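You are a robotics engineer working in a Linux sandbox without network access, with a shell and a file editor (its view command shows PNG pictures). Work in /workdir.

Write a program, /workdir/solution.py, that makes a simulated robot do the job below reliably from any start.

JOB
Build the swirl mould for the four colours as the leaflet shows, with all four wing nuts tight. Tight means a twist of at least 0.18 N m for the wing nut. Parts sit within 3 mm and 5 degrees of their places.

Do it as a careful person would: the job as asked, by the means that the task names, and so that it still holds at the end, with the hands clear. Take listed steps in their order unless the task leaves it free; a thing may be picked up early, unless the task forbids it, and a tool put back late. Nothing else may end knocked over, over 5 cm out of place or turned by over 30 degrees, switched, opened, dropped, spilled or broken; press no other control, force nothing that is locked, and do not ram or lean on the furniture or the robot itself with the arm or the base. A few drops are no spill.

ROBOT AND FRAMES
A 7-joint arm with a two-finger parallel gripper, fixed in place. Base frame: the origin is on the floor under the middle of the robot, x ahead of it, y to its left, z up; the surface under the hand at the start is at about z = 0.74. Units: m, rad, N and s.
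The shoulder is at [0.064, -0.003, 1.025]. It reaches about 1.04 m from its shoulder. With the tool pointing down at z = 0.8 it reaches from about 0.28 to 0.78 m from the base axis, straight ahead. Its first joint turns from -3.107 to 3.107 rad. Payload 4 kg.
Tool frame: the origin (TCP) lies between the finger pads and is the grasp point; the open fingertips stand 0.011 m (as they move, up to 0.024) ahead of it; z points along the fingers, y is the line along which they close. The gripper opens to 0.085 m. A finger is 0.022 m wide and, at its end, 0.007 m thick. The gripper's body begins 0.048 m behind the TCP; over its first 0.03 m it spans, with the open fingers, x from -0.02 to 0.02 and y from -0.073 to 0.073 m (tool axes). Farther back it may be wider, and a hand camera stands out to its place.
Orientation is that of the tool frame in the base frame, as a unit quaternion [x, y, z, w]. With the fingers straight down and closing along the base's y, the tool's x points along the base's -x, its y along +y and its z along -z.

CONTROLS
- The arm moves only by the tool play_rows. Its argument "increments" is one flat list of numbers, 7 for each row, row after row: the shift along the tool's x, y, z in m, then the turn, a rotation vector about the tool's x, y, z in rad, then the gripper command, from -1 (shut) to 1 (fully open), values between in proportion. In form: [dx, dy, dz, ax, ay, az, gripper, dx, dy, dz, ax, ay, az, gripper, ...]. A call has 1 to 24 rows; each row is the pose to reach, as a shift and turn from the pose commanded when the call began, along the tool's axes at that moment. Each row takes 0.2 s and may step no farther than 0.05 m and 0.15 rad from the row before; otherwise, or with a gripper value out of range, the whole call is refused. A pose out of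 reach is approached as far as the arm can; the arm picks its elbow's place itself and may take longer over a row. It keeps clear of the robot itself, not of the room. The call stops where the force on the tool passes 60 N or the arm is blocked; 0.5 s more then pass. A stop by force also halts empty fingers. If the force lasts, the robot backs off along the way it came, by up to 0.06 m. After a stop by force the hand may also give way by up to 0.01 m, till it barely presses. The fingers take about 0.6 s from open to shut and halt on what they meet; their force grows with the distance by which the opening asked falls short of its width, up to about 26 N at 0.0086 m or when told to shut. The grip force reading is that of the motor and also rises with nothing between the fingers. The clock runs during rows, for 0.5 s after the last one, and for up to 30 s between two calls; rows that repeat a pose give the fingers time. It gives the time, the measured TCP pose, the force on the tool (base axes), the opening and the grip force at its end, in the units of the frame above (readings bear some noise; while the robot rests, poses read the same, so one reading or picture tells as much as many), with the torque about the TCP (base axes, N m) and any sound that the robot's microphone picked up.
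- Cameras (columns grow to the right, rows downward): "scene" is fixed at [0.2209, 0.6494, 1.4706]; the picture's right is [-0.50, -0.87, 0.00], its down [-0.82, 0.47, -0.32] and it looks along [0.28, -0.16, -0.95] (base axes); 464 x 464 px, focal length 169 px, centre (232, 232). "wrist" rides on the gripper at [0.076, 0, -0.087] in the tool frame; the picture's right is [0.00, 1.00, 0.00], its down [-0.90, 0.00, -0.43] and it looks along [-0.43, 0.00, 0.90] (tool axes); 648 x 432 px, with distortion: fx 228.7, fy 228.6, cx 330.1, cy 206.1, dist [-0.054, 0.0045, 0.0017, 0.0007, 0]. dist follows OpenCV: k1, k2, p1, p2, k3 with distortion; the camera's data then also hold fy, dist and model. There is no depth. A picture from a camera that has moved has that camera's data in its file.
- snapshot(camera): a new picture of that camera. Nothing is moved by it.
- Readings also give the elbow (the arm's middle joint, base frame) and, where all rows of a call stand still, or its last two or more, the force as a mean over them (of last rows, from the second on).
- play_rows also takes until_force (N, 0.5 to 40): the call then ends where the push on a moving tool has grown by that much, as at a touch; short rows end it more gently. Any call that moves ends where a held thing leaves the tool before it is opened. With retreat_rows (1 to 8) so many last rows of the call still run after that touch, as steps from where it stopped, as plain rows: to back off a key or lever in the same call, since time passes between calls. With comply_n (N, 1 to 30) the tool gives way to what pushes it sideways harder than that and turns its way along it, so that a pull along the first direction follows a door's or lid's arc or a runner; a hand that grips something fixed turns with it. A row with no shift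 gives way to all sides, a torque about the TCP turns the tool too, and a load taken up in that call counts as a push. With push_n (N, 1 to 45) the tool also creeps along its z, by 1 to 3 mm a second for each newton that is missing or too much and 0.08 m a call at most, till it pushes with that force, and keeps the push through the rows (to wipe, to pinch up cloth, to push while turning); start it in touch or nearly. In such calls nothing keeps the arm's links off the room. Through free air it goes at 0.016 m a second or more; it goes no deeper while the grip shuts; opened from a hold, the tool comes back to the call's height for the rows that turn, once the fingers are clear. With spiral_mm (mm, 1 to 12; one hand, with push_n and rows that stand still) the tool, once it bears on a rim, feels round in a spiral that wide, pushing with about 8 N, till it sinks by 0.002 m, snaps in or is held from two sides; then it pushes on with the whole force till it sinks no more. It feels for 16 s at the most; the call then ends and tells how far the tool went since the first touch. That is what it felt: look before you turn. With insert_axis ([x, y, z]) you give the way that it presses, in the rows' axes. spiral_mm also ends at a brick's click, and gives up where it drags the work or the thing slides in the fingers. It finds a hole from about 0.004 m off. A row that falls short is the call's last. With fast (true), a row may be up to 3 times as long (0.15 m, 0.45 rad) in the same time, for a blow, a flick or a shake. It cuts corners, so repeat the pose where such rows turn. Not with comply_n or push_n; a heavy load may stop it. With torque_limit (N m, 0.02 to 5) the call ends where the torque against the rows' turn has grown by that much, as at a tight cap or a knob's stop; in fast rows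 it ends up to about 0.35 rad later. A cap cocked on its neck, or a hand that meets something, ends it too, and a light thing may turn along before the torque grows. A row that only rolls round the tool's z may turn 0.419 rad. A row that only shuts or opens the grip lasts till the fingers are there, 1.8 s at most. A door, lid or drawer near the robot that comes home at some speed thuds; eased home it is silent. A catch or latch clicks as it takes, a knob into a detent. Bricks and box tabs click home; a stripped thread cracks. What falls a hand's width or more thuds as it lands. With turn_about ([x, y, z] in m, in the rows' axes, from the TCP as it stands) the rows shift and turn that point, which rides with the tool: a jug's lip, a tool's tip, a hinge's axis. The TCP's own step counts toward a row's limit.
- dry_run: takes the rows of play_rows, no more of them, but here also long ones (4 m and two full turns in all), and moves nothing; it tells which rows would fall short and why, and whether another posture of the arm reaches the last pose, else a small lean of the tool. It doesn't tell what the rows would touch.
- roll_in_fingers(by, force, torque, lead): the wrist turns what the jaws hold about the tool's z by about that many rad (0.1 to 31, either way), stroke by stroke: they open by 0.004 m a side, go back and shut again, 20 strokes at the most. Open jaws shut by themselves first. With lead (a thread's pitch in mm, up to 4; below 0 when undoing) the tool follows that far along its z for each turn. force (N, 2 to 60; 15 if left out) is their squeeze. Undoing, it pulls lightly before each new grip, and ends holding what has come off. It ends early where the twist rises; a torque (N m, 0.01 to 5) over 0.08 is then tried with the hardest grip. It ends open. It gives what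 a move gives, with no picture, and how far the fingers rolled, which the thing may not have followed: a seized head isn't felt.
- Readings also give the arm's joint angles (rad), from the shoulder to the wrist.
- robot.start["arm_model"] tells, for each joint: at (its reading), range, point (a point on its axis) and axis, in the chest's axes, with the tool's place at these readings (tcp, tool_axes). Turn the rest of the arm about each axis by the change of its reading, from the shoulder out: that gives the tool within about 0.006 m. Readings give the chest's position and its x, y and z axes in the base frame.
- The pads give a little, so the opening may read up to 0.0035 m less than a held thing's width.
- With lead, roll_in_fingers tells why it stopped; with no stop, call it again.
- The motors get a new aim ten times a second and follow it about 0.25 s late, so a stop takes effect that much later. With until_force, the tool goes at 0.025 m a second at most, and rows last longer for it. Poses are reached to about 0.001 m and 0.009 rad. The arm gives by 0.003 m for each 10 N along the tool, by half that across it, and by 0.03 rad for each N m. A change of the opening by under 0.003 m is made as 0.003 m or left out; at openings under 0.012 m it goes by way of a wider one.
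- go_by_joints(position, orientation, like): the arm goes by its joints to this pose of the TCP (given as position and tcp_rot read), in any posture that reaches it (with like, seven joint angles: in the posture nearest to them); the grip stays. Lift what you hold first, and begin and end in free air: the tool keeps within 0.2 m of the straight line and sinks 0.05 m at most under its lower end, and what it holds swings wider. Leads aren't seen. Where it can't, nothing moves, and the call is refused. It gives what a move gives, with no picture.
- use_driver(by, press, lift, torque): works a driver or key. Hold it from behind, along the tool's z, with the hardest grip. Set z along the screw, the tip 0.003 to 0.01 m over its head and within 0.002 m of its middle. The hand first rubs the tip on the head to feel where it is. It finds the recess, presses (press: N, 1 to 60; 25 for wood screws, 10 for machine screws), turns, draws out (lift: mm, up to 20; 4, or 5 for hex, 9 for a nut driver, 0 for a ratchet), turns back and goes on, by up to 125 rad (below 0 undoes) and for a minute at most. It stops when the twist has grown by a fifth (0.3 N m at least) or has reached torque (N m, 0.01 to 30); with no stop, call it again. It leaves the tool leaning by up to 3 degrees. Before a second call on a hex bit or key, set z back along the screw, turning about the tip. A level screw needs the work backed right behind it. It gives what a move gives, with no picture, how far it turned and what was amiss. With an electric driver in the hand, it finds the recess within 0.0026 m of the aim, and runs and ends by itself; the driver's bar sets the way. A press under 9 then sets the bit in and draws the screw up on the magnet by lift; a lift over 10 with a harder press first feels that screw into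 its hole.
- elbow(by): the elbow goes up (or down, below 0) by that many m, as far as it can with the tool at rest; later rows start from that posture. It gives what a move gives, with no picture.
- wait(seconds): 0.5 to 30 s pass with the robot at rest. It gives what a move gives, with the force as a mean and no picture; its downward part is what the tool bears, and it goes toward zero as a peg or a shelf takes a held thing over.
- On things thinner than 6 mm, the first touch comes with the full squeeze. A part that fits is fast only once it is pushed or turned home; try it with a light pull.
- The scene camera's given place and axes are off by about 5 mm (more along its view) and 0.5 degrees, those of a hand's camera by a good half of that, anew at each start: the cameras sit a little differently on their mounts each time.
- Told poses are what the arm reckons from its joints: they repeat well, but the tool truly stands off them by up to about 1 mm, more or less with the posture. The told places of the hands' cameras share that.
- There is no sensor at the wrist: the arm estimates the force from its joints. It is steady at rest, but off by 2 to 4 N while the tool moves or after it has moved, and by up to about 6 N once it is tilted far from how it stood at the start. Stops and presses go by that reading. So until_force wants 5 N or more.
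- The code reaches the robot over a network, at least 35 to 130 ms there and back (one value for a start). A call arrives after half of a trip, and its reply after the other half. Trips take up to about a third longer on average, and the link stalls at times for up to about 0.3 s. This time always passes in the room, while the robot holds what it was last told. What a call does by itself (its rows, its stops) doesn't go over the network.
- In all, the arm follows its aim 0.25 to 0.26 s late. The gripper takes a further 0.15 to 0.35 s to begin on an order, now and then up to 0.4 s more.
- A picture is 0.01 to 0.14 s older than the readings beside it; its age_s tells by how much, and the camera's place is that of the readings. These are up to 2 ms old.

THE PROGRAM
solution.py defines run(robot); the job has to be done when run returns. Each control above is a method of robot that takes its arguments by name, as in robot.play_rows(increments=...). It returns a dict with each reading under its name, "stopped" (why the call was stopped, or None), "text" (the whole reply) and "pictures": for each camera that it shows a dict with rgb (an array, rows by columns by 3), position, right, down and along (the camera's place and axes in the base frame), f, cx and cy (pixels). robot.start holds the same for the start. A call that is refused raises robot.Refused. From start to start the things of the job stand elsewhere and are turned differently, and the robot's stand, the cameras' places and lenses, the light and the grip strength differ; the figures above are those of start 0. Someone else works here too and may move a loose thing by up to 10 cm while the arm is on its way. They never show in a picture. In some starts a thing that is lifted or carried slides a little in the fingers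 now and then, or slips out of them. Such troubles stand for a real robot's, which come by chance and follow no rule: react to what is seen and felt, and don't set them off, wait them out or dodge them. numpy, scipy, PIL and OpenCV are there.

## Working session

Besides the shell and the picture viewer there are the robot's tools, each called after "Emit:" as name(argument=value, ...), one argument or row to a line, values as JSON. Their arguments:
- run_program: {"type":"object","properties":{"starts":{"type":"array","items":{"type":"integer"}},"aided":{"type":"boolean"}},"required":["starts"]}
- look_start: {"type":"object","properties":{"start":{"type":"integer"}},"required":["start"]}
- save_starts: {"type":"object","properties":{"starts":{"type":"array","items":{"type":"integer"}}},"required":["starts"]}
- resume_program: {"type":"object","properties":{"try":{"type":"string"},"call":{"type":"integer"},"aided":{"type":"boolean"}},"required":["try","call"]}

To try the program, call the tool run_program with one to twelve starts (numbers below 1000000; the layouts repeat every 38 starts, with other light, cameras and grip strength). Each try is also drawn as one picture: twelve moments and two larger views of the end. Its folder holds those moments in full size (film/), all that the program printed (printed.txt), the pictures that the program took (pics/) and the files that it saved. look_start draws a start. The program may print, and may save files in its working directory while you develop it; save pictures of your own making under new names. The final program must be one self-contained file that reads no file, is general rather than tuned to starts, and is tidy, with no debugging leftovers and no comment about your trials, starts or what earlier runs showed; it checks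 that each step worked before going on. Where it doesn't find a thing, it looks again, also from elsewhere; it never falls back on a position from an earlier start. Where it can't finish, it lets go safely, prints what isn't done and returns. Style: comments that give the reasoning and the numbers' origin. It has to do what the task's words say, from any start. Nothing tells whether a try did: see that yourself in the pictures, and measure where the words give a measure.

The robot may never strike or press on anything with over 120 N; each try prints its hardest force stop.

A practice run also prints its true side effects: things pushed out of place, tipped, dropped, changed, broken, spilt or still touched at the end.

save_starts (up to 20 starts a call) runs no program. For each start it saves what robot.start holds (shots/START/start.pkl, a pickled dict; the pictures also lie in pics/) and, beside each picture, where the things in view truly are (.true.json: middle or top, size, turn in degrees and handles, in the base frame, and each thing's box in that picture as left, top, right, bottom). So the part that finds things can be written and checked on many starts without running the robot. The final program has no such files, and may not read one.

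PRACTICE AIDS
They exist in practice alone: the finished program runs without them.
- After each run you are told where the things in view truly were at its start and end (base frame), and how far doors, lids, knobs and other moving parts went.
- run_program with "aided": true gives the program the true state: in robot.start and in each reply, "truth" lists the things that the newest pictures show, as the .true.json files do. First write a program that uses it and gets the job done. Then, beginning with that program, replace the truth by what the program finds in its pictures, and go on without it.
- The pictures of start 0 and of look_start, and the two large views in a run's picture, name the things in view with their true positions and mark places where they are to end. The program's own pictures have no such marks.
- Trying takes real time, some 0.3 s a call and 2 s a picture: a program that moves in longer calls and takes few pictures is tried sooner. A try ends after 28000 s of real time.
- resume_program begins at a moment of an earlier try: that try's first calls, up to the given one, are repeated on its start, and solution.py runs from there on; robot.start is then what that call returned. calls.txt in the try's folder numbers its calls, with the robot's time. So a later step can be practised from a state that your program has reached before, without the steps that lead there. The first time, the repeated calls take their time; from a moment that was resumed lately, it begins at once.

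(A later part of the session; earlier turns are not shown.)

```bash
cd /workdir; cat src/30_shapes.py src/50_plan.py
```

```text
# ---------------------------------------------------------------------------
# Shapes. Sizes are written in mm, as measured on the parts in close pictures.
# A set of boxes is an array k x 5 x 3: three axes, the centre and the half sizes.
# ---------------------------------------------------------------------------

TABLE = 0.74
NO_BOXES = np.zeros((0, 5, 3))


def box(x, y, z):
    """One box from its spans along the three axes, in mm."""
    low, high = np.sort([x, y, z]).T * MM
    return np.vstack([np.eye(3), (low + high) / 2, (high - low) / 2])[None]


def placed(boxes, T):
    out = boxes.copy()
    out[:, :4] = boxes[:, :4] @ T[:3, :3].T
    out[:, 3] += T[:3, 3]
    return out


def corners(boxes):
    signs = np.array(list(itertools.product((-1, 1), repeat=3)))
    return (boxes[:, None, 3] + (signs * boxes[:, None, 4]) @ boxes[:, :3]).reshape(-1, 3)


def clearance(A, B, most=0.03):
    """Least gap between two sets of boxes by separating axes, counted up to most. Below 0 they overlap."""
    offset = B[None, :, 3] - A[:, None, 3]
    radii = np.linalg.norm(A[:, 4], axis=1)
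    outside = np.abs(np.einsum("abk,bik->abi", offset, B[:, :3])) - B[None, :, 4]
    i, j = np.nonzero(outside.max(2) - radii[:, None] < most)
    if not len(i):
        return most
    a, b = A[i], B[j]
    across = np.cross(a[:, :3, None], b[:, None, :3]).reshape(-1, 9, 3)
    across = np.where(np.linalg.norm(across, axis=2, keepdims=True) > 1e-3, unit(across), a[:, :1])
    axes = np.concatenate([a[:, :3], b[:, :3], across], axis=1)
    spans = sum((np.abs(axes @ c[:, :3].transpose(0, 2, 1)) * c[:, None, 4]).sum(2) for c in (a, b))
    return min(most, (np.abs((axes * offset[i, j, None]).sum(2)) - spans).max(1).min())


def hidden(points, eye, boxes):
    """Which points have a box between them and the eye."""
    if not len(points) or not len(boxes):
        return np.zeros(len(points), bool)
    start = np.einsum("kij,kj->ki", boxes[:, :3], eye - boxes[:, 3])[..., None].astype(np.float32)
    way = (boxes[:, :3] @ (points - eye).T).astype(np.float32) + 1e-9
    half = (boxes[:, 4, :, None] - 0.2 * MM).astype(np.float32)
    one, other = (-half - start) / way, (half - start) / way
    enter, leave = np.minimum(one, other).max(1), np.maximum(one, other).min(1)
    return ((enter < leave) & (enter < 1) & (leave > 0)).any(0)


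class Shape:
    """A rigid thing: boxes that enclose it, and samples of its edges and faces to find it by.

    Its origin lies under its middle as it stands in the mould, with x along its length.
    """

    def __init__(self, name, tint, step):
        self.name, self.tint, self.step = name, tint, step
        self.boxes = NO_BOXES
        self.cores = NO_BOXES  # boxes that hide its own edges: those of a rod lie inside it
        self.edges = np.zeros((0, 4, 3))  # point, tangent, and the normals of the two faces that meet there
        self.radii = np.zeros(0)  # not 0 for a rod's outline, which lies that far to the side of the point
        self.faces = np.zeros((0, 2, 3))  # point and normal
        self.grooves = None  # a shape made of the edges of its notches alone

    def add_edges(self, points, tangent, one, other, radius=0.0):
        rows = np.stack(np.broadcast_arrays(np.asarray(points) * MM, tangent, one, other), axis=1)
        self.edges = np.vstack([self.edges, rows])
        self.radii = np.append(self.radii, np.full(len(rows), radius * MM))

    def add_line(self, start, end, one, other, radius=0.0):
        count = max(1, round(np.linalg.norm(end - start) / self.step))
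        self.add_edges(start + np.outer((np.arange(count) + 0.5) / count, end - start), unit(end - start),
                       one, other, radius)

    def block(self, x, y, z, seen=True):
        """A box. Where it is to be seen, its faces are sampled for their colour."""
        new = box(x, y, z)
        self.boxes, self.cores = np.vstack([self.boxes, new]), np.vstack([self.cores, new])
        if seen:
            centre, half = new[0, 3:]
            counts = np.ceil(half / MM / self.step).astype(int)
            ticks = [h * ((2 * np.arange(n) + 1) / n - 1) for h, n in zip(half, counts)]
            for axis, side in itertools.product(range(3), (-1, 1)):
                grid = itertools.product(*ticks[:axis], [side * half[axis]], *ticks[axis + 1:])
                self.faces = np.vstack([self.faces, [(centre + p, side * np.eye(3)[axis]) for p in grid]])
        return self

    def prism(self, outline, span, on_edge=False):
        """Edges of an outline, given anticlockwise in (x, y) and drawn along z; on_edge: in (x, z), along y."""
        frame = np.array([[1, 0, 0], [0, 0, 1], [0, -1, 0]]) if on_edge else np.eye(3)
        flat = np.array(outline, float) @ frame[:2]
        sides = unit(np.roll(flat, -1, 0) - flat)
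        normals = np.cross(sides, frame[2])
        low, high = np.outer(span, frame[2])
        for i, (start, end) in enumerate(zip(flat, np.roll(flat, -1, 0))):
            self.add_line(start + low, end + low, normals[i], -frame[2])
            self.add_line(start + high, end + high, normals[i], frame[2])
            if sides[i - 1] @ normals[i] > 0.8:  # a sharp outer corner
                self.add_line(start + low, start + high, normals[i - 1], normals[i])
        return self

    def ring(self, x, y, z, diameter, facing, hole=True):
        """The rim of a hole or of a rod's end, in a face that looks up (1) or down (-1)."""
        angles = np.linspace(0, 2 * np.pi, max(10, round(6 * diameter / self.step)), endpoint=False)
        out = np.c_[np.cos(angles), np.sin(angles), 0 * angles]
        self.add_edges((x, y, z) + out * diameter / 2, np.cross(UP, out), facing * UP, facing * UP if hole else out)
        return self

    def bore(self, x, y, z, diameter):
        return self.ring(x, y, z[0], diameter, -1).ring(x, y, z[1], diameter, 1)

    def rod(self, x, y, z, diameter, seen=True):
        radius = diameter / 2
        for side in (-1, 1):
            self.add_line(np.array([x, y, z[0]], float), np.array([x, y, z[1]], float), UP, UP, side * radius)
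        if seen:
            self.faces = np.vstack([self.faces, [(np.array([x, y, h]) * MM, 0 * UP) for h in spaced(*z, self.step)]])
        self.block((x - radius, x + radius), (y - radius, y + radius), z, seen=False)
        self.cores[-1, 4, :2] *= 0.7
        return self

    def slab(self, length, width, z, notches=()):
        """A centred block with notches (middle, width, depth) in its +y side."""
        x, y = length / 2, width / 2
        outline = [(-x, -y), (x, -y), (x, y)]
        if notches:
            self.grooves = Shape("grooves", self.tint, 1.5).block((-x, x), (-y, y), z, seen=False)
        for middle, wide, deep in sorted(notches, reverse=True):
            notch = [(middle + wide / 2, y), (middle + wide / 2, y - deep), (middle - wide / 2, y - deep), (middle - wide / 2, y)]
            outline += notch
            for (start, end), (height, facing) in itertools.product(zip(notch, notch[1:]), zip(z, (-UP, UP))):
                self.grooves.add_line(np.r_[start, height], np.r_[end, height], facing, facing)
            for lip in (notch[0], notch[-1]):
                self.grooves.add_line(np.r_[lip, z[0]], np.r_[lip, z[1]], (0, 1, 0), (0, 1, 0))
        return self.block((-x, x), (-y, y), z).prism(outline + [(-x, y)], z)

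    def holder(self, x, y, width, length, top):
        """A block that stands on a board."""
        x0, x1, y0, y1 = x - width / 2, x + width / 2, y - length / 2, y + length / 2
        self.block((x0, x1), (y0, y1), (BOARD_TOP, top), seen=False)
        return self.prism([(x0, y0), (x1, y0), (x1, y1), (x0, y1)], (BOARD_TOP, top))


def mirrored(outline):
    return [(-x, z) for x, z in reversed(outline)]


BOARD_TOP, PLATE, WALL_HEIGHT, STUD_TOP = 8, 20, 70, 112
STUD_X, ROW_Y, END_X, PITCH = 126, 52, 110, 21
STUDS = list(itertools.product((-STUD_X, STUD_X), (-ROW_Y, ROW_Y)))

BASE = Shape("base", "grey", 8).slab(290, 132, (0, PLATE)).ring(0, ROW_Y, PLATE, 11, 1).ring(0, -ROW_Y, PLATE, 11, 1)
for stud in STUDS:
    BASE.rod(*stud, (PLATE, 87), 5, seen=False).rod(*stud, (87, STUD_TOP), 6, seen=False)
    BASE.ring(*stud, STUD_TOP, 4.5, 1, hole=False)

WALL = Shape("wall", "white", 6).slab(282, 20, (0, WALL_HEIGHT), [(-END_X, 14.6, 5), (END_X, 14.6, 5)])
WALL.bore(-STUD_X, 0, (0, WALL_HEIGHT), 8).bore(STUD_X, 0, (0, WALL_HEIGHT), 8).bore(0, 0, (0, WALL_HEIGHT), 12)

PIN = Shape("pin", "brass", 3).rod(0, 0, (0, 100), 10)
for z, facing in ((0, -1), (100, 1)):  # both ends are chamfered by 1 mm
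    PIN.ring(0, 0, z, 8, facing).ring(0, 0, z - facing, 10, facing, hole=False)

END = Shape("end", "pink", 4).slab(92, 12, (0, WALL_HEIGHT), [(x, 5.5, 5) for x in (-PITCH, 0, PITCH)])

TAB_X = 58
DIVIDER = Shape("divider", "teal", 5).block((-108, 108), (-1.5, 1.5), (0, 70)).block((39, 77), (-1.5, 1.5), (70, 96))
DIVIDER.prism([(-108, 0), (108, 0), (108, 70), (77, 70), (77, 92), (73, 96), (43, 96), (39, 92), (39, 70), (-108, 70)],
              (-1.5, 1.5), on_edge=True)

COMB = Shape("comb", "black", 4).slab(126, 22, (17, 28)).bore(-ROW_Y, 0, (17, 28), 11.6).bore(ROW_Y, 0, (17, 28), 11.6)
for tooth in np.array([-1.5, -0.5, 0.5, 1.5]) * PITCH:
    COMB.block((tooth - 8.25, tooth + 8.25), (-11, 11), (0, 17))
    COMB.prism([(tooth + x, z) for x, z in [(-8.25, 17), (-8.25, 4), (-5, 0), (5, 0), (8.25, 4), (8.25, 17)]],
               (-11, 11), on_edge=True)

BAR = Shape("bar", "steel", 4).slab(126, 30, (0, 8)).bore(-ROW_Y, 0, (0, 8), 8).bore(ROW_Y, 0, (0, 8), 8)

WING = [(7, 3.5), (11, 5), (17.3, 13), (17.3, 17.5), (14.5, 20.8), (9.5, 19), (6.3, 11)]
NUT = Shape("nut", "steel", 2).rod(0, 0, (0, 10.3), 14.6).bore(0, 0, (0, 10.3), 6)
NUT.ring(0, 0, 0, 14.6, -1, hole=False).ring(0, 0, 10.3, 14.6, 1, hole=False)
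for side, wing in ((1, WING), (-1, mirrored(WING))):
    NUT.block((8 * side, 17.3 * side), (-1.5, 1.5), (10, 20)).prism(wing, (-1.5, 1.5), on_edge=True)

# The parts come on two boards, whose holders stand in the fingers' way.
WALL_BOARD, DIVIDER_BOARD = (Shape(name, "slate", 10).slab(250, 300, (0, BOARD_TOP)) for name in ("wall board", "divider board"))
for y in (-115, -55):
    WALL_BOARD.rod(95, y, (BOARD_TOP, 34), 19, seen=False).ring(95, y, 34, 11, 1)
for y in (-75, 75):
    WALL_BOARD.holder(35, y, 19, 60, 18)
for x, y in itertools.product((27, 65, 103), (-70, 70)):
    DIVIDER_BOARD.holder(x, y, 14, 20, 26)
for x in (-95, -30):
    DIVIDER_BOARD.block((x - 10, x + 10), (30, 110), (BOARD_TOP, 16), seen=False)
    for y in (-110, -50):
        DIVIDER_BOARD.block((x - 2, x + 2), (y - 2, y + 2), (BOARD_TOP, 18), seen=False)

# The leaflet's sheet, drawn flat with its lower edge on the x axis. Only its foot stands out against the table.
LEAFLET = Shape("leaflet", "paper", 10).block((-210, 210), (0, 100), (-4, 0)).block((-210, 210), (100, 320), (-4, 0), seen=False)
for start, end, out in (((-210, 0), (210, 0), (0, -1)), ((210, 0), (210, 100), (1, 0)), ((-210, 0), (-210, 100), (-1, 0))):
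    LEAFLET.add_line(np.r_[start, 0.0], np.r_[end, 0.0], np.r_[out, 0.0], UP)


TABLE_TOP = Shape("table", "wood", 40).slab(800, 1330, (-30, 0))


def fingertip(opening):
    """How far the tips stand ahead of the TCP: 11 mm when open, then more as the 57.5 mm links swing in."""
    return 0.011 + np.sqrt(0.0575**2 - (opening / 2 - 0.0057) ** 2) - 0.0441


def fingers(opening):
    """Boxes of both fingers in the tool frame: pad's end, pad's back, knuckle, inner links and the slanted outer link."""
    inner, tip = opening / 2 / MM, fingertip(opening) / MM
    knuckle = np.array([0, inner + 26, tip - 51])
    crank = np.array([0, 57 + 5 * opening / WIDEST, -64 - 23 * opening / WIDEST])
    link = knuckle - crank
    finger = np.vstack([box((-11, 11), (inner, inner + 7.5), (tip - 10, tip)),
                        box((-11, 11), (inner, inner + 14), (tip - 37, tip - 10)),
                        box((-20, 20), (inner, inner + 32), (tip - 57, tip - 37)),
                        box((-20, 20), (0, inner + 26), (-70, -48)), box((-20, 20), (0, 66), (-98, crank[2])),
                        placed(box((-14, 14), (-7, 7), (0, np.linalg.norm(link))),
                               pose(crank * MM, (np.arctan2(-link[1], link[2]), 0, 0)))])
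    return np.vstack([finger, placed(finger, turn_z(np.pi))])


def pads(opening):
    """The two pads as the hand camera sees them: 22 x 37.5 x 6.5, with rounded corners at the tip."""
    inner, tip = opening / 2 / MM, fingertip(opening) / MM
    shape = Shape("pads", "black", 2)
    for span in ((inner, inner + 6.5), (-inner - 6.5, -inner)):
        shape.prism([(-11, tip - 37.5), (11, tip - 37.5), (11, tip - 2), (9, tip), (-9, tip), (-11, tip - 2)], span, True)
        shape.block((-10, 10), span, (tip - 37.5, tip - 1), seen=False)
    return shape


# Behind the fingers: the gripper's body with its plug, the wrist with its own camera housing, the hand camera.
BODY = np.vstack([box((-38, 38), (-43, 43), (-150, -68)), box((-56, -28), (-30, 30), (-125, -80)),
                  box((-46, 46), (-46, 46), (-360, -150)), box((38, 85), (-65, 65), (-185, -140))])
CAMERA = box((30, 105), (-35, 35), (-122, -78))


@functools.cache
def hand(opening):
    return np.vstack([fingers(opening), BODY, CAMERA])


@functools.cache
def hand_corners(opening):
    return corners(hand(opening))


# ---------------------------------------------------------------------------
# Planning: what stands where, how a part can be held, and the ways between.
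# ---------------------------------------------------------------------------


class Thing:
    def __init__(self, shape, T, seat=None):
        self.shape, self.pose = shape, T
        self.seat = seat  # its place in the base's frame, once it is built in
        self.tight = shape is not NUT
        self.cleared = False  # whether it has been looked to that it is out of the mould's way

    @property
    def boxes(self):
        return placed(self.shape.boxes, self.pose)


ROBOT = np.vstack([box((-100, -15), (125, 210), (700, 1600)), box((-10, 130), (-70, 70), (700, 1100))])  # mast, column
TABLE_HALF, BOARD_HALF = TABLE_TOP.boxes[0, 4, :2], WALL_BOARD.boxes[0, 4, :2]


class World:
    def __init__(self, table):
        self.table = table
        self.things = []
        self.clutter = NO_BOXES  # places that aren't bare, though nothing known stands there
        self.keep_out = NO_BOXES  # no part is set down here

    @property
    def room(self):
        """The table's plane, its ends and back as walls (the room's walls and a cupboard stand there), and the robot."""
        x, y = TABLE_HALF / MM
        around = np.vstack([box((-x - 300, x), (-y, y), (-100, 0)), box((x, x + 200), (-y, y), (0, 900)),
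                            box((-x - 300, x), (y, y + 200), (0, 900)), box((-x, x), (-y - 200, -y), (0, 900))])
        return np.vstack([placed(around, self.table), ROBOT])

    def all_of(self, *shapes):
        return [thing for thing in self.things if not shapes or thing.shape in shapes]
< truncated lines 297-404 >
..., spare=spare)]

    spare = 0.5 if shape is DIVIDER else 2
    if shape is WALL:  # held farther out than this, its weight would turn it in the fingers
        return (along("z", 70, [(x, 0, 35) for x in (-75, -50, -25, 25, 50, 75)], (2, -4))
                + along("y", 20, [(x, 0, 60) for x in (-75, -45, 0, 45, 75)], (3,)))
    if shape is END:
        return (along("z", 70, [(x, 0, 35) for x in (-42, -20, 20, 42)], (3, -2))
                + along("y", 12, [(x, 0, z) for x in (-39, 0, 39) for z in (35, 63)], (4,)))
    if shape is DIVIDER:
        return (along("z", 70, [(x, 0, 35) for x in (-100, -65, -30, 0, 25, 95)], (4, 0.3))
                + along("y", 3, [(TAB_X, 0, 88), (-101, 0, 35), (101, 0, 35)]
                        + [(x, 0, z) for x in (-101, -50, 0, 50, 101) for z in (7, 63)], (4,)))
    if shape is PIN:
        return along("y", 10, [(0, 0, z) for z in (50, 65, 80)], (3, 0))
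    if shape is BAR:
        return (along("y", 30, [(x, 0, 4) for x in (0, 20, 40, 58)], (2.5, -1))
                + along("z", 8, [(x, 9, 4) for x in (0, 30, 57)], (3,)))
    if shape is COMB:
        return (along("y", 22, [(x, 0, z) for x, z in ((20, 22), (40, 22), (58, 22), (31, 7), (10, 7))], (3, 0))
                + along("z", 28, [(x, 0, 14) for x in (-31, 31)], (5, -3)))
    return along("y", 3, [(13, 0, 15)], (4,)) + along("y", 14.6, [(0, 0, 5)], (3, 1))


# Turns that leave a part looking the same.
SAME = {
    WALL: [np.eye(4), half_turn("y", 35)],
    PIN: [turn_z(angle * DEG) @ flip for angle in range(0, 360, 15) for flip in (np.eye(4), half_turn("y", 50))],
    END: [np.eye(4), half_turn("y", 35)],
    DIVIDER: [np.eye(4)],
    COMB: [np.eye(4), turn_z(np.pi)],
    BAR: [np.eye(4)] + [half_turn(axis, 4) for axis in "xyz"],
    NUT: [np.eye(4), turn_z(np.pi)],
}
# Tilts, in degrees about its length, from which a part let go on the table falls upright.
# Comb and nut would tip the other way at some 35 degrees, a bar at 75. A divider can't stand by itself.
TILTS = {COMB: (0, -16, 16, -22, 22, -27, 27), NUT: (0, -10, 10, -18, 18), BAR: (0, -20, 20, -40, 40, -60, 60), DIVIDER: ()}
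# Where one move can't stand a part up, it rests so in between. A flat wall or end can only be taken
# by its edges, one of which it has to stand on; stood on its short side, it can be taken by its faces.
RESTS = {WALL: [turn_y(np.pi / 2), turn_x(np.pi / 2)], END: [turn_y(np.pi / 2), turn_x(np.pi / 2)],
         PIN: [turn_x(np.pi / 2)], COMB: [turn_x(np.pi / 2), turn_x(np.pi)], NUT: [turn_x(np.pi / 2)],
         DIVIDER: [turn_x(np.pi / 2), turn_x(-np.pi / 2)], BAR: []}


def strain(T):
    """How awkward a pose is for the arm: infinite out of reach, and growing near the joints' stops."""
    angles = joints(T)
    if angles is None:
        return np.inf
    nearness = 1 - np.minimum(angles - JOINT_LOW, JOINT_HIGH - angles) / (0.2, 0.2, 1, 0.3, 0.5, 0.3, 0.8)
    return (np.maximum(nearness, 0) ** 2).sum()


SIGHT = unit(np.array([-0.076, 0, 0.087 + 0.015]))  # from the hand camera to the fingertips, in the tool frame


def effort(tool, rise):
    """Cost of a tool pose that is reached along the fingers and left straight up, or the other way round."""
    cost = strain(tool) if tool[2, 2] < 0.05 else np.inf
    if cost < np.inf:
        cost = max(cost, strain(tool @ shift(z=-STAND_OFF)), strain(moved(tool, rise * UP)))
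    slant = math.acos(-tool[2, :3] @ SIGHT)  # a picture from the side tells little of how far off a thing is
    return cost + 2 * (1 + tool[2, 2]) + max(0, slant - 55 * DEG)


def opening_for(tool, width, rise, obstacles):
    """The widest useful opening with which the hand fits in at this pose, or None."""
    def free(opening, poses):
        boxes = hand(opening)
        return all(clearance(placed(boxes, T), obstacles, 2 * MARGIN) >= MARGIN for T in poses)

    if free(width, [moved(tool, far * UP) for far in spaced(0, rise, 0.03)]):
        for spare in (22 * MM, 14 * MM, 8 * MM):
            if free(min(width + spare, WIDEST), [tool @ shift(z=-far) for far in spaced(0, STAND_OFF, 0.02)]):
                return min(width + spare, WIDEST)
    return None


Stop = namedtuple("Stop", "cost part opening")  # the part's pose where the hand takes or leaves it
Hold = namedtuple("Hold", "grasp take")
Move = namedtuple("Move", "cost grasp take leave")


def look_alikes(shape, poses):
    return (np.array(poses)[:, None] @ np.array(SAME[shape])).reshape(-1, 4, 4)


def best_stop(poses, grasp, rise, obstacles):
    """The cheapest of a part's poses that the hand can serve with this grasp, or None."""
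    tools = poses @ grasp.pose
    heights = (tools[:, 2, :3] @ hand_corners(grasp.width).T).min(1) + tools[:, 2, 3]
    options = [(effort(tools[i], rise) + 4 * (1 - np.abs(poses[i, 2, :3]).max()), i) for i in np.nonzero(heights > TABLE)[0]]
    for cost, i in sorted(options):
        opening = opening_for(tools[i], grasp.width, rise, obstacles) if cost < np.inf else None
        if opening:
            return Stop(cost + 30 * (grasp.width + 22 * MM - opening), poses[i], opening)
    return None


def holds_for(shape, T, obstacles, choice=None):
    """All grasps with which a part can be taken from this pose; if there are none, those that just graze something."""
    poses = look_alikes(shape, [T])
    for graze in (0, MARGIN):
        slim = obstacles.copy()
        slim[:, 4] -= np.minimum(graze * (np.abs(slim[:, :3, 2]) < 0.5), slim[:, 4])
        holds = [Hold(grasp, best_stop(poses, grasp, PULL_OUT, slim)) for grasp in choice or GRASPS[shape]]
        holds = [Hold(grasp, take._replace(cost=take.cost + graze / MM)) for grasp, take in holds if take]
        if holds:
            break
    return holds


def best_move(shape, holds, goals, rise, obstacles):
    """The cheapest way to bring a part to one of the goals with one of these holds, or None."""
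    if not goals:
        return None
    goals = look_alikes(shape, goals)
    bounds = [grasp.cost + take.cost + 2 + 2 * (goals[:, 2, :3] @ grasp.pose[:3, 2]).min() for grasp, take in holds]
    best = None
    for i in np.argsort(bounds):
        if best and bounds[i] >= best.cost:
            break
        grasp, take = holds[i]
        leave = best_stop(goals, grasp, rise, obstacles)
        if leave and (not best or grasp.cost + take.cost + leave.cost < best.cost):
            best = Move(grasp.cost + take.cost + leave.cost, grasp, take, leave)
    return best


def free_spots(world, thing, count=12):
    """Places on the table or on a board, within easy reach and with most room around them."""
    boxes = world.in_the_way(thing)
    probe = box((-1, 1), (-1, 1), (0, 60))
    rated = []
    for radius in np.arange(0.34, 0.74, 0.02):
        for azimuth in heading(world.table[:3, 0]) + np.arange(-1.5, 1.5, 0.02 / radius):
            spot = from_polar(azimuth, radius, TABLE, 0)[:3, 3]
            if world.ground(spot[None], 0.035):
                rated.append((abs(radius - 0.54) / 5 - clearance(placed(probe, pose(spot)), boxes, 0.08), spot))
    spots = []
    for _, spot in sorted(rated, key=lambda option: option[0]):
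        if len(spots) < count and all(np.linalg.norm(spot - other) > 0.07 for other in spots):
            spots.append(spot)
    return spots


def set_down_poses(world, thing, spot, turn):
    """A part's poses on a spot, turned so and then all the way round, where it keeps clear of other things."""
    boxes, poses = world.in_the_way(thing), []
    for yaw in range(0, 360, 15):
        T = turn_z(yaw * DEG) @ turn
        T = moved(T, spot - middle(thing.shape, T))
        height = world.ground(corners(placed(thing.shape.boxes, T)), 0.01)
        if height:
            T = resting(thing.shape, T, height)
            own = placed(thing.shape.boxes, T)
            if clearance(own, boxes) > 0.012 and clearance(own, world.keep_out[-1:], 0.1) > CROWDED:
                poses.append(T)
    return poses


def on_holders(world, thing):
    """Poses of a divider that lies across its board's holders, where there is room under its tab."""
    poses = [resting(DIVIDER, board.pose @ shift(x * MM, y * MM) @ turn_z(yaw * DEG) @ turn_x(tilt * DEG) @ shift(z=-35 * MM), TABLE + 26 * MM)
             for board in world.all_of(DIVIDER_BOARD)
             for x, y, yaw, tilt in itertools.product((46, 84), (-30, 0, 30), (-90, 90), (-90, 90))]
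    others = world.boxes(thing, *world.all_of(DIVIDER_BOARD))
    return [T for T in poses if clearance(placed(DIVIDER.boxes, T), others) > 1.5 * MM]


def best_set_down(world, thing, holds, spots, urgent=False):
    """A move to a free spot that stands the part up or, failing that, rests it so that the next move can stand or fit it.

    If it is urgent that the part leaves its place, any rest will do.
    """
    shape, obstacles = thing.shape, np.vstack([world.obstacles(thing), world.keep_out[-1:]])
    standing = [[T for tilt in TILTS.get(shape, (0,)) for T in set_down_poses(world, thing, spot, turn_x(tilt * DEG))]
                for spot in spots]
    for goals in standing:
        move = best_move(shape, holds, goals, PULL_OUT, obstacles)
        if move:
            return move
    rests = ((set_down_poses(world, thing, spot, rest), goals) for rest in RESTS[shape] for spot, goals in zip(spots, standing))
    for poses, goals in itertools.chain([(on_holders(world, thing), [])] if shape is DIVIDER else [], rests):
        while move := best_move(shape, holds, poses, PULL_OUT, obstacles):
            then = holds_for(shape, move.leave.part, obstacles)
            if (urgent or best_move(shape, then, goals, PULL_OUT, obstacles)
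                    or any(best_fitting(world, thing, then, seat) for seat in open_seats(world, shape))):
                return move
            poses = [T for T in poses if np.any(np.greater(gap(nearest_like(shape, T, move.leave.part), move.leave.part), (0.05, 20 * DEG)))]
    return None


def ends_of_shoves(world, thing):
    """How far and which way a part can be slid without meeting anything, and what room it gains by that."""
    def room(T):
        own = placed(shape.boxes, T)
        above = np.vstack([moved_boxes for height in (0.012, 0.04, 0.07) for moved_boxes in [placed(own, shift(z=height))]])
        return clearance(above, obstacles, 0.06) - max(0, np.hypot(*(middle(shape, T) - SHOULDER)[:2]) - 0.64) / 2

    shape, obstacles = thing.shape, world.obstacles(thing)
    least = min(0, clearance(thing.boxes, obstacles)) - MM
    axes = [heading(axis) for axis in thing.pose[:3, :3].T if abs(axis[2]) < 0.7] + [heading(world.base.pose[:3, 0])]
    for angle in np.unique(np.round([(axis + turn * DEG) % (2 * np.pi) for axis in axes for turn in range(0, 360, 45)], 1)):
        way = turn_z(angle)[:3, 0]
        for length in np.arange(0.005, 0.23, 0.005):
            T = moved(thing.pose, length * way)
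            if (clearance(placed(shape.boxes, T), obstacles) < least
                    or np.any(np.abs(carry(inv(world.table), middle(shape, T))[:2]) > TABLE_HALF - 0.08) and way @ world.table[:3, 0] < 0.3):
                break
            if round(length / 0.005) % 5 == 0:
                yield room(resting(shape, T, min(lowest(shape, T), TABLE + PLATE * MM))) - length / 12, way, length


def best_shove(world, thing, random):
    """Tool poses before and after the shut fingers slide a part to where there is more room round it, or None."""
    obstacles, own, centre = world.obstacles(thing), thing.boxes, middle(thing.shape, thing.pose)
    heights = sorted({TABLE + level * MM + 1.5 * MM for level in (0, BOARD_TOP, PLATE)} | {centre[2] - 1.5 * MM}, key=lambda z: abs(z - centre[2] + 0.003))
    slants = sorted(itertools.product((0, -20, 20, -40, 40), (0, -15, 15, -30, 30), (0, 180)), key=lambda slant: np.hypot(*slant[:2]))
    for _, way, length in sorted(ends_of_shoves(world, thing), key=lambda end: random.normal(0, 0.004) - end[0]):
        for (lean, roll, turn), height in itertools.product(slants, heights):
            T = pose(centre, heading(way) * UP) @ turn_x(roll * DEG) @ turn_y(np.pi - lean * DEG) @ turn_z(turn * DEG) @ shift(z=-fingertip(0))
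            T = moved(T, (height - carry(T, hand_corners(0))[:, 2].min()) * UP)
            if joints(T) is None or clearance(placed(hand(0), T), own) > -MM:
                continue
            while (room := clearance(placed(hand(0), T), own)) < 6 * MM:
                T = moved(T, (room - 7 * MM) * way)
            path = [moved(T, far * way) for far in spaced(0, length + 6 * MM, 0.015)]
            if all(joints(P) is not None and clearance(placed(hand(0), P), obstacles, 2 * MARGIN) >= MARGIN
                   for P in path + [moved(end, rise * UP) for end in (T, path[-1]) for rise in (0.025, 0.05)]):
                return T, path[-1]
    return None


def nearest_like(shape, T, other):
    """The look-alike of the pose T that is nearest to the other."""
    return min(look_alikes(shape, [T]), key=lambda like: gap(like, other)[1])


def climb(T, height, radius):
    """Poses from T up to a height, drawn in towards the robot where the reach ends, and at last to the radius."""
    polar = to_polar(T)
    poses = [T]
    for polar[2] in spaced(polar[2], max(height, polar[2]), 0.02)[1:]:
        while joints(from_polar(*polar)) is None and polar[1] > 0.4:
            polar[1] -= 0.005
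        poses.append(from_polar(*polar))
    polar[1] = min(polar[1], radius)
    return poses + [from_polar(*polar)]


def route(start, goal, load, obstacles):
    """Rows up, across and down that keep the load (boxes in the tool frame) clear, or None."""
    def room(T):
        return clearance(placed(load, T), obstacles, 0.02)

    def level(T):
        return T[2, 3] + OVERHEAD - corners(placed(load, T))[:, 2].min()

    def fine(poses, least):
        angles = [joints(T, SLACK) for T in poses[1:]]
        return (all(a is not None for a in angles) and np.abs(np.diff(angles, axis=0)).max(initial=0) < 0.7
                and all(room(T) > least for T in poses))

    # Beside something tall, the hand may have to draw back along its fingers first, or to go round it.
    bulges = np.random.default_rng(0).normal(size=(12, 7)) * (0.1, 0.15, 0, 0.2, 0.3, 0.3, 0.3)
    for bulge, back, extra, radius in itertools.product([0, *bulges], (0, 2), (0, 0.04, 0.09, 0.16), (1, 0.58, 0.46)):
        up, down = ([T @ shift(z=-0.03 * i) for i in range(back)] + climb(T @ shift(z=-0.03 * back), level(T) + extra, radius)
                    for T in (start, goal))
        if fine(up, min(room(start), 0.012) - 2 * MM) and fine(down, min(room(goal), 0.012) - 2 * MM):
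            across = [at_height(T, max(T[2, 3], level(T))) for T in arc(up[-1], down[-1], bulge)]
            if fine(across, min(room(up[-1]), room(down[-1])) - 5 * MM):
                # The arm lags and would cut the corners, so it gets a row to catch up at each.
                return rows_along(up) + [up[-1]] + rows_along(across) + [down[-1]] + rows_along(down[::-1])
    return None
```

```bash
cd /workdir; sed -n 30,150p src/50_plan.py
```

```text
    def room(self):
        """The table's plane, its ends and back as walls (the room's walls and a cupboard stand there), and the robot."""
        x, y = TABLE_HALF / MM
        around = np.vstack([box((-x - 300, x), (-y, y), (-100, 0)), box((x, x + 200), (-y, y), (0, 900)),
                            box((-x - 300, x), (y, y + 200), (0, 900)), box((-x, x), (-y - 200, -y), (0, 900))])
        return np.vstack([placed(around, self.table), ROBOT])

    def all_of(self, *shapes):
        return [thing for thing in self.things if not shapes or thing.shape in shapes]

    def loose(self, *shapes):
        return [thing for thing in self.all_of(*shapes) if thing.seat is None]

    def built(self, *shapes):
        return [thing for thing in self.all_of(*shapes) if thing.seat is not None]

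    @property
    def base(self):
        return self.all_of(BASE)[0]

    def move_mould(self, T):
        change = T @ inv(self.base.pose)
        for thing in self.built():
            thing.pose = change @ thing.pose

    def boxes(self, *without):
        return np.vstack([NO_BOXES] + [thing.boxes for thing in self.things if thing not in without])

    def touched_by(self, boxes, thing):
        """The other loose parts that these boxes cut into."""
        return [other for other in self.loose(*SEATS) if other is not thing and clearance(boxes, other.boxes) < -2 * MM]

    def in_the_way(self, thing):
        """What a part that is set down has to keep clear of: all but the boards' own slabs."""
        boards = self.all_of(WALL_BOARD, DIVIDER_BOARD)
        return np.vstack([self.boxes(thing, *boards), self.keep_out, self.clutter] + [board.boxes[1:] for board in boards])

    def obstacles(self, *without):
        """Heights are known better than places, so these are sunk by 2 mm: MARGIN then leaves 1 mm overhead."""
        return placed(np.vstack([self.room, self.boxes(*without)]), shift(z=-2 * MM))

    def ground(self, points, margin):
        """The height of the one flat top, table or board, that lies under all these points, or None."""
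        def depth(T, half):
            return (half - np.abs(carry(inv(T), points)[:, :2])).min(1)

        for board in self.all_of(WALL_BOARD, DIVIDER_BOARD):
            inside = depth(board.pose, BOARD_HALF)
            if inside.max() > -margin:
                return TABLE + BOARD_TOP * MM if inside.min() > margin else None
        return TABLE if depth(self.table, TABLE_HALF).min() > margin else None


MARGIN = 3 * MM
STAND_OFF = 0.06  # the hand looks from this far back before it takes hold
PULL_OUT = 0.035  # more than the deepest holder, 25 mm
CROWDED = 0.04  # nearer to the mould than this, the hand can't lean enough to stand a lying part up
OVERHEAD = TABLE + 0.135  # nothing but the leaflet stands higher than the mould's 114 mm

Grasp = namedtuple("Grasp", "pose width cost")
ACROSS = {"x": turn_z(np.pi / 2), "y": np.eye(4), "z": turn_x(np.pi / 2)}


def grasps(shape, axis, width, contact, bites, cost=0.0, leans=range(-70, 71, 10), aside=(0,), spare=3, skews=(0,)):
    """Holds across one of the part's axes, or so many degrees askew of it.

    The pads' tips pass the contact point by a bite, and it lies aside of their middle (both in mm). A hold has
    to keep some mm of both pads on the part to spare, for what the arm may be off; a short bite costs.
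    """
    half, tip = width / 2, fingertip(width * MM) / MM
    sure = [box((spare - 11, 11 - spare), (side * half - 1, side * half + 1), (tip - 34, tip - spare)) for side in (-1, 1)]
    found = []
    for skew, lean, bite, off, flip in itertools.product(skews, leans, bites, aside, (0, np.pi)):
        T = (pose(np.array(contact) * MM, skew * DEG * UP) @ ACROSS[axis] @ turn_y(np.pi - lean * DEG)
             @ shift(off * MM, 0, (bite - tip) * MM) @ turn_z(flip))
        if max(clearance(placed(pad, T), shape.boxes) for pad in sure) < 0 < clearance(placed(hand((width + 1) * MM), T), shape.boxes):
            found.append(Grasp(T, width * MM, cost + 0.7 * (bites[0] - bite) / (bites[0] - bites[-1] + 2) + abs(off) / 50))
    return found


def half_turn(axis, height):
    return shift(z=height * MM) @ pose(turn=np.pi * np.eye(3)["xyz".index(axis)]) @ shift(z=-height * MM)


AROUND = range(-180, 180, 10)
SIDEWAYS = [side * lean for side in (-1, 1) for lean in range(40, 111, 10)]
# The first hold of each part is the usual one. The others serve where it lies on its side or far off.
GRASPS = {
    WALL: [grasp for x in (0, -20, 20) for grasp in grasps(WALL, "y", 20, (x, 0, 55), (16,), abs(x) / 50)]
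    + grasps(WALL, "z", 70, (0, 0, 35), (7, 4, 1, -3, -7), 1, AROUND),
    PIN: grasps(PIN, "y", 10, (0, 0, 95), (5, 2)) + grasps(PIN, "y", 10, (0, 0, 85), (3, 0), 0.5),
    END: grasps(END, "y", 12, (0, 0, 57), (12,)) + grasps(END, "y", 12, (-33, 0, 57), (10,), 0.5)
    + grasps(END, "y", 12, (33, 0, 57), (10,), 0.5) + grasps(END, "z", 70, (0, 0, 35), (4, 0, -2, -4), 1, AROUND),
    # Held by the tab's edges, a divider shows the camera its face. Lying flat, it offers no more than its 3 mm.
    DIVIDER: grasps(DIVIDER, "x", 38, (TAB_X, 0, 83), (9, 6, 3), 0, range(-110, 111, 10))
    + grasps(DIVIDER, "x", 38, (TAB_X, 0, 83), (0.3,), 1.5, SIDEWAYS, (-11, -5, 0, 5, 11), spare=0),
    COMB: grasps(COMB, "y", 22, (0, 0, 22), (3.5, 1, -2), 0, AROUND)
    + [grasp for x in (-32, 32) for grasp in grasps(COMB, "y", 22, (x, 0, 22), (3.5,), 0.5)]
    + [grasp for x in (-55, 55) for grasp in grasps(COMB, "z", 11, (x, 0, 22.5), (6, 2, -2), 1, AROUND)]
    + grasps(COMB, "z", 28, (0, 0, 14), (6,), 1, AROUND),
    BAR: [grasp for x in (0, -17, 17, -34, 34)
          for grasp in grasps(BAR, "y", 30, (x, 0, 4), (2.5, 0.5, -1.5), abs(x) / 60)],
    # A lying nut's barrel may roll on by 11 degrees, which lowers one wing.
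    NUT: grasps(NUT, "x", 34.6, (0, 0, 15), (6, 4.5, 3), 0, AROUND, (0, -6, 6))
    + grasps(NUT, "x", 34.6, (0, 0, 15), (6, 4.5), 0.2, SIDEWAYS, (0, -6, 6), skews=(-11, 11))
    + grasps(NUT, "z", 20.8, (0, 0, 10.4), (5, 2), 1, AROUND)
    + [grasp for y in (-4, 4) for grasp in grasps(NUT, "z", 10.3, (0, y, 5.15), (1.4, 0.4), 1, AROUND, (0, -5, 5))],
}
# To slide the mould, a wall may also be held beside the comb, and by so little that a finger fits in beside a divider.
HAUL_GRASPS = [grasp for x in (-65, -45, 45, 65) for grasp in grasps(WALL, "y", 20, (x, 0, 65), (4,), 2)]


@functools.cache
def odd_grasps(shape):
    """More holds, for a part that has fallen among other things: all along its edges, and by its faces all round."""
    def along(axis, width, places, bites):
        return [grasp for contact in places for grasp in grasps(shape, axis, width, contact, bites, 2, range(-180, 180, 15), spare=spare)]

    spare = 0.5 if shape is DIVIDER else 2
    if shape is WALL:  # held farther out than this, its weight would turn it in the fingers
        return (along("z", 70, [(x, 0, 35) for x in (-75, -50, -25, 25, 50, 75)], (2, -4))
```

```bash
cd /workdir; cat src/60_mould.py src/65_stock.py
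```

```text
# ---------------------------------------------------------------------------
# The mould: where each part belongs, in the base's frame.
# ---------------------------------------------------------------------------

RIM = PLATE + WALL_HEIGHT  # the top of walls, ends and dividers
PIN_FOOT = 8


def seat_at(x, y, z, yaw):
    return pose(np.array([x, y, z]) * MM, (0, 0, yaw * DEG))


# The leaflet's steps. The +y side of walls and ends, with the grooves, looks inwards. The outer
# dividers have their tabs at one end and the middle one at the other.
SEATS = {
    WALL: [seat_at(0, -ROW_Y, PLATE, 0), seat_at(0, ROW_Y, PLATE, 180)],
    PIN: [seat_at(0, y, PIN_FOOT, 0) for y in (-ROW_Y, ROW_Y)],
    END: [seat_at(END_X, 0, PLATE, 90), seat_at(-END_X, 0, PLATE, -90)],
    DIVIDER: [seat_at(0, -PITCH, PLATE, 0), seat_at(0, 0, PLATE, 180), seat_at(0, PITCH, PLATE, 0)],
    COMB: [seat_at(0, 0, RIM - 17, 90)],
    BAR: [seat_at(x, 0, RIM, 90) for x in (-STUD_X, STUD_X)],
    NUT: [seat_at(x, y, RIM + 8, 0) for x, y in STUDS],
}
# How far above its seat a part first meets what it has to slide over or into.
ENTRY = {WALL: (STUD_TOP - PLATE) * MM, PIN: (RIM - PIN_FOOT) * MM, END: WALL_HEIGHT * MM, DIVIDER: WALL_HEIGHT * MM,
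         COMB: (PIN_FOOT + 100 - RIM) * MM, BAR: (STUD_TOP - RIM) * MM, NUT: (STUD_TOP - RIM - 8) * MM}
THREAD = 6 * MM  # a nut slides on till it is this far above the bar
HOVER = 7 * MM  # above the entry, while the part is lined up
# The parts that guide another one in, and how far from its middle they do so.
GUIDES = {PIN: (WALL, 0), END: (WALL, 46 * MM), DIVIDER: (END, 108 * MM), COMB: (PIN, ROW_Y * MM)}
SCREW_REACH = 0.689  # a nut is looked at and turned with the tool straight down, which reaches this far


def open_seats(world, shape):
    return [seat for seat in SEATS[shape] if not any(thing.seat is seat for thing in world.built())]


def lined_up(world, shape, seat):
    """A seat in the robot's frame, shifted and turned by the play that its guides have taken up."""
    T = world.base.pose @ seat
    if shape not in GUIDES:
        return T
    kind, half = GUIDES[shape]
    offsets = []
    for side in (-1, 1):
        point = carry(T, (side * half, 0, RIM * MM - seat[2, 3]))
        guide = min(world.built(kind), key=lambda thing: np.linalg.norm(thing.pose[:2, 3] - point[:2]))
        drawn = nearest_like(kind, world.base.pose @ guide.seat, guide.pose)
        offsets.append((carry(guide.pose @ inv(drawn), point) - point) @ T[:3, :3])
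    (x0, y0, _), (x1, y1, _) = offsets
    return T @ shift((x0 + x1) / 2, (y0 + y1) / 2) @ turn_z((y1 - y0) / (2 * half) if half else 0)


def due(world):
    """The kind of part that the leaflet asks for next, or None."""
    return next((shape for shape in SEATS if open_seats(world, shape)), None)


def best_fitting(world, thing, holds, seat):
    """The cheapest move of a part into a seat, or None.

    A divider that is held from its side may be let go just short of home. And it may have to go in the
    wrong way round, so that it can be taken out again from above.
    """
    shape, obstacles = thing.shape, world.obstacles(thing)
    ways = {NUT: [(THREAD, range(0, 180, 20))], DIVIDER: itertools.product((0, 8 * MM, 16 * MM), ([0], [180]))}.get(shape, [(0, [0])])
    for short, spins in sorted(ways, key=lambda way: way[1][0]):
        goals = [world.base.pose @ seat @ pose(short * UP, spin * DEG * UP) for spin in spins]
        if spins[0] == 0 or thing.pose[2, 2] < 0.9:
            move = best_move(shape, holds, goals, ENTRY[shape] + HOVER - short, obstacles)
            if move:
                return move._replace(cost=move.cost + short / 0.01 + spins[0] / 60)
    return None


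def pairing(world, shape):
    """Loose parts matched with open seats so that the last one too can be put in; the easiest pair first."""
    things, seats = world.loose(shape), open_seats(world, shape)
    costs = np.full((len(things), len(seats)), 99.0)
    for i, thing in enumerate(things):
        holds = holds_for(shape, thing.pose, world.obstacles(thing))
        for j, seat in enumerate(seats):
            move = best_fitting(world, thing, holds, seat)
            costs[i, j] = move.cost if move else costs[i, j]
    return [(things[i], seats[j]) for i, j in sorted(zip(*linear_sum_assignment(costs)), key=lambda pair: costs[pair])]


def swept_up(shape, T, height):
    return np.vstack([placed(shape.boxes, moved(T, rise * UP)) for rise in spaced(3 * MM, height, 0.01)])


def lying_on(world, thing):
    return world.touched_by(swept_up(thing.shape, thing.pose, PULL_OUT), thing)


def lying_in(world, shape, seat, thing=None):
    return world.touched_by(swept_up(shape, world.base.pose @ seat, ENTRY[shape] + HOVER), thing)


def site(path):
    """The room that the base sweeps on a path, and that the finished mould takes at its end."""
    return np.vstack([placed(BASE.boxes[:1], T) for T in path] + [placed(box((-145, 145), (-66, 66), (0, 120)), path[-1])])


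def crowded(world, thing):
    """Whether a small part lies in the mould's way, or so near that its walls would keep the hand from it."""
    def ease(*more):
        holds = holds_for(thing.shape, thing.pose, np.vstack([world.obstacles(thing), *more]))
        return min((hold.grasp.cost + hold.take.cost for hold in holds), default=np.inf)

    room = clearance(thing.boxes, world.keep_out, 0.1)
    return room < (CROWDED if abs(thing.pose[2, 2]) < 0.7 else 0.01) or room < 0.1 and ease(world.keep_out) > ease() + 0.6


def stud_reach(T):
    return np.hypot(*(carry(T, [(x * MM, y * MM, 0) for x, y in STUDS]) - SHOULDER)[:, :2].T).max()


def haul_path(world, movable):
    """Poses of the base for a short slide that brings all studs within reach, past all but the movable things."""
    start = world.base.pose
    # The mould is easy to hold while it is empty, so it is slid then, with room to spare for later nudges.
    if stud_reach(start) <= SCREW_REACH - (0 if world.built(PIN) else 6 * MM):
        return [start]
    boxes = np.vstack([world.boxes(*world.built(), *movable), world.clutter])
    least = min(4 * MM, clearance(placed(BASE.boxes, start), boxes) - 0.5 * MM)
    along, aside = (world.table[:3, axis] for axis in (0, 1))

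    def slid(pull, side, turn):
        return moved(start @ turn_z(turn), side * aside - pull * along)

    def free(T):
        plate = placed(BASE.boxes, T)
        return clearance(plate, boxes, 0.01) > least and world.ground(corners(plate[:1]), 0.001) == TABLE

    options = itertools.product(np.arange(0, 0.25, 0.01), np.arange(-20, 21) * 4 * MM, np.arange(-30, 31) * 2 * DEG)
    for pull, side, turn in sorted(options, key=lambda option: np.hypot(np.hypot(*option[:2]), 0.1 * option[2])):
        goal = slid(pull, side, turn)
        if stud_reach(goal) < SCREW_REACH - 0.018 and free(goal):  # the mould lags behind the hand by up to 12 mm
            for via in (slid(share * pull, side, turn) for share in (1, 0.5, 0)):
                path = rows_along([start, via, goal], 0.01)
                if all(free(T) for T in path):
                    return path
    raise Trouble("there is no room to bring the mould within reach")


# ---------------------------------------------------------------------------
# Taking stock: from a round of pictures to the things on the table.
# ---------------------------------------------------------------------------

SEEN = 0.5  # share of its edges that a thing shows when it is where the fit has it


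def find_table(pictures, wood):
    """The pose of the table's top, with x pointing away from the robot."""
    survey = Survey(pictures, wood, shift(*SHOULDER[:2], TABLE), (1.4, 1.4), 0.012)
    guesses = survey.search(TABLE_TOP, shift(z=TABLE), 1)
    if not guesses:
        raise Trouble("the table is not in sight")
    T = fit(TABLE_TOP, guesses[0][1], pictures, NO_BOXES, spread(15, 0.5, 0.05, 1.5)).pose
    return T if (T[:3, 3] - SHOULDER) @ T[:3, 0] > 0 else T @ turn_z(np.pi)


def table_survey(world, pictures, wood):
    return Survey(pictures, wood, world.table, TABLE_HALF - (5 * MM, 40 * MM), 3 * MM).confine()


def joined(things, T):
    """Several things as one shape with its origin at T."""
    whole = Shape("mould", "something", 6)
    for thing in things:
        local = inv(T) @ thing.pose
        edges, faces = thing.shape.edges @ local[:3, :3].T, thing.shape.faces @ local[:3, :3].T
        edges[:, 0] += local[:3, 3]
        faces[:, 0] += local[:3, 3]
        whole.edges, whole.faces = np.vstack([whole.edges, edges]), np.vstack([whole.faces, faces])
        whole.radii = np.append(whole.radii, thing.shape.radii)
        whole.boxes = whole.cores = np.vstack([whole.cores, placed(thing.shape.cores, local)])
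    return whole


def account_for(survey, things):
    for shape in {thing.shape for thing in things}:
        boxes = np.vstack([thing.boxes for thing in things if thing.shape is shape])
        if shape is LEAFLET:  # its pictures have the colours of all the parts, and its sheet curls
            boxes[:, 4] += 8 * MM
            survey.cover(boxes)
        else:
            survey.cover(boxes, "steel" if shape is WALL else shape.tint)  # in the shade, white is as dark as steel


def find_mould(survey, world):
    """Finds the base, or the mould as far as it is built."""
    built = world.built()
    shape = joined(built, world.base.pose) if len(built) > 1 else BASE
    found = find(survey, shape, KINDS[BASE], world.boxes(*built), [thing.pose for thing in world.all_of(BASE)])
    if not found:
        raise Trouble("the mould is not in sight")
    if not built:
        world.things.append(Thing(BASE, found[0], np.eye(4)))
    world.move_mould(min(found[0], found[0] @ turn_z(np.pi), key=lambda T: gap(T, world.base.pose)[1]))


def find_board(survey, world, shape, parts, hints):
    """The boards look alike, either way round. The parts in its holders, on the +x half, tell which is which."""
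    def evidence(T):
        places = [carry(inv(T), thing.pose[:3, 3]) for thing in world.loose(*parts)]
        return (sum(0 < x < BOARD_HALF[0] and abs(y) < BOARD_HALF[1] for x, y, _ in places)
                + sum(farthest(shape, T, hint) < 0.03 for hint in hints))

    slabs = find(survey, shape, BOARDS, world.boxes(), hints)
    if slabs:
        world.things.append(Thing(shape, max((T @ turn_z(turn) for T in slabs for turn in (0, np.pi)), key=evidence)))
        survey.cover(world.things[-1].boxes)


def take_stock(world, pictures, wood, held):
    """Finds everything anew. Only what is built in or in the hand is remembered."""
    survey = table_survey(world, pictures, wood)
    before = {shape: [thing.pose for thing in world.loose(shape)] for shape in (*KINDS, WALL_BOARD, DIVIDER_BOARD)}
    world.things = world.built()
    for shape, kind in KINDS.items():
        missing = kind.count - len(world.built(shape)) - (held is not None and held.shape is shape)
        if shape is BASE:
            find_mould(survey, world)
        elif missing:
            poses = find(survey, shape, kind._replace(count=missing), world.boxes(), before[shape], shape in SEATS)
            world.things += [Thing(shape, T) for T in poses]
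        account_for(survey, world.built() if shape is BASE else world.loose(shape))
    for shape, parts in ((DIVIDER_BOARD, [DIVIDER]), (WALL_BOARD, [END, PIN])):
        find_board(survey, world, shape, parts, before[shape])
    # Now that it is known what hides what, each fit is worth doing again.
    for thing in world.loose(*SEATS):
        again = fit(thing.shape, thing.pose, pictures, world.boxes(thing), KINDS[thing.shape].spread, search=0)
        thing.pose = settled(thing.shape, again.pose)
    # What is left over is the cloth, or a part that wasn't recognised. The boards' rims are too thin to count.
    survey.cover(world.boxes(*world.all_of(WALL_BOARD, DIVIDER_BOARD)))
    odd = survey.layer("something", TABLE + 5 * MM) > 0.65
    spots = survey.floor[cv2.erode(odd.astype(np.uint8), np.ones((3, 3))) > 0]
    spots = np.unique(np.rint(spots / 0.02), axis=0) * 0.02 + TABLE * UP
    world.clutter = np.vstack([NO_BOXES] + [placed(box((-12, 12), (-12, 12), (0, 30)), pose(spot)) for spot in spots])
    world.things += [held] if held else []


def fit_seated(world, thing, pictures):
    """Fits a part within the play of its seat. A nut on its stud may stand at any turn and height."""
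    seat, others = world.base.pose @ thing.seat, world.boxes(thing)
    if thing.shape is not NUT:
        return fit(thing.shape, nearest_like(thing.shape, seat, thing.pose), pictures, others, spread(0.7, 0.05, 0.05, 0.4), search=4)
    return max((fit(NUT, seat @ pose(z * MM * UP, spin * DEG * UP), pictures, others, spread(0.5, 2, 1, 10), search=5)
                for z in (0, 3, 6) for spin in range(0, 180, 20)), key=lambda one: one.support)


def find_again(world, thing, pictures, wood):
    """Finds one loose part in close pictures, whichever way it lies."""
    shape, others = thing.shape, world.boxes(thing)
    reach = np.ptp(corners(shape.boxes), axis=0).max() / 2 + 0.025
    survey = Survey(pictures, wood, pose(middle(shape, thing.pose)), (reach, reach), shape.step / 2 * MM)
    account_for(survey, [other for other in world.all_of(*KINDS) if other is not thing])
    found = find(survey, shape, KINDS[shape]._replace(count=1), others, [thing.pose])
    if not found or any(clearance(placed(shape.boxes, found[0]), other.boxes) < -2 * MM
                        for other in world.loose(shape) if other is not thing):
        raise Trouble(f"the {shape.name} is not where it was")
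    T = settled(shape, fit(shape, found[0], pictures, others, KINDS[shape].spread, search=3).pose)
    thing.pose = right_way_round(shape, T, pictures, others)
```

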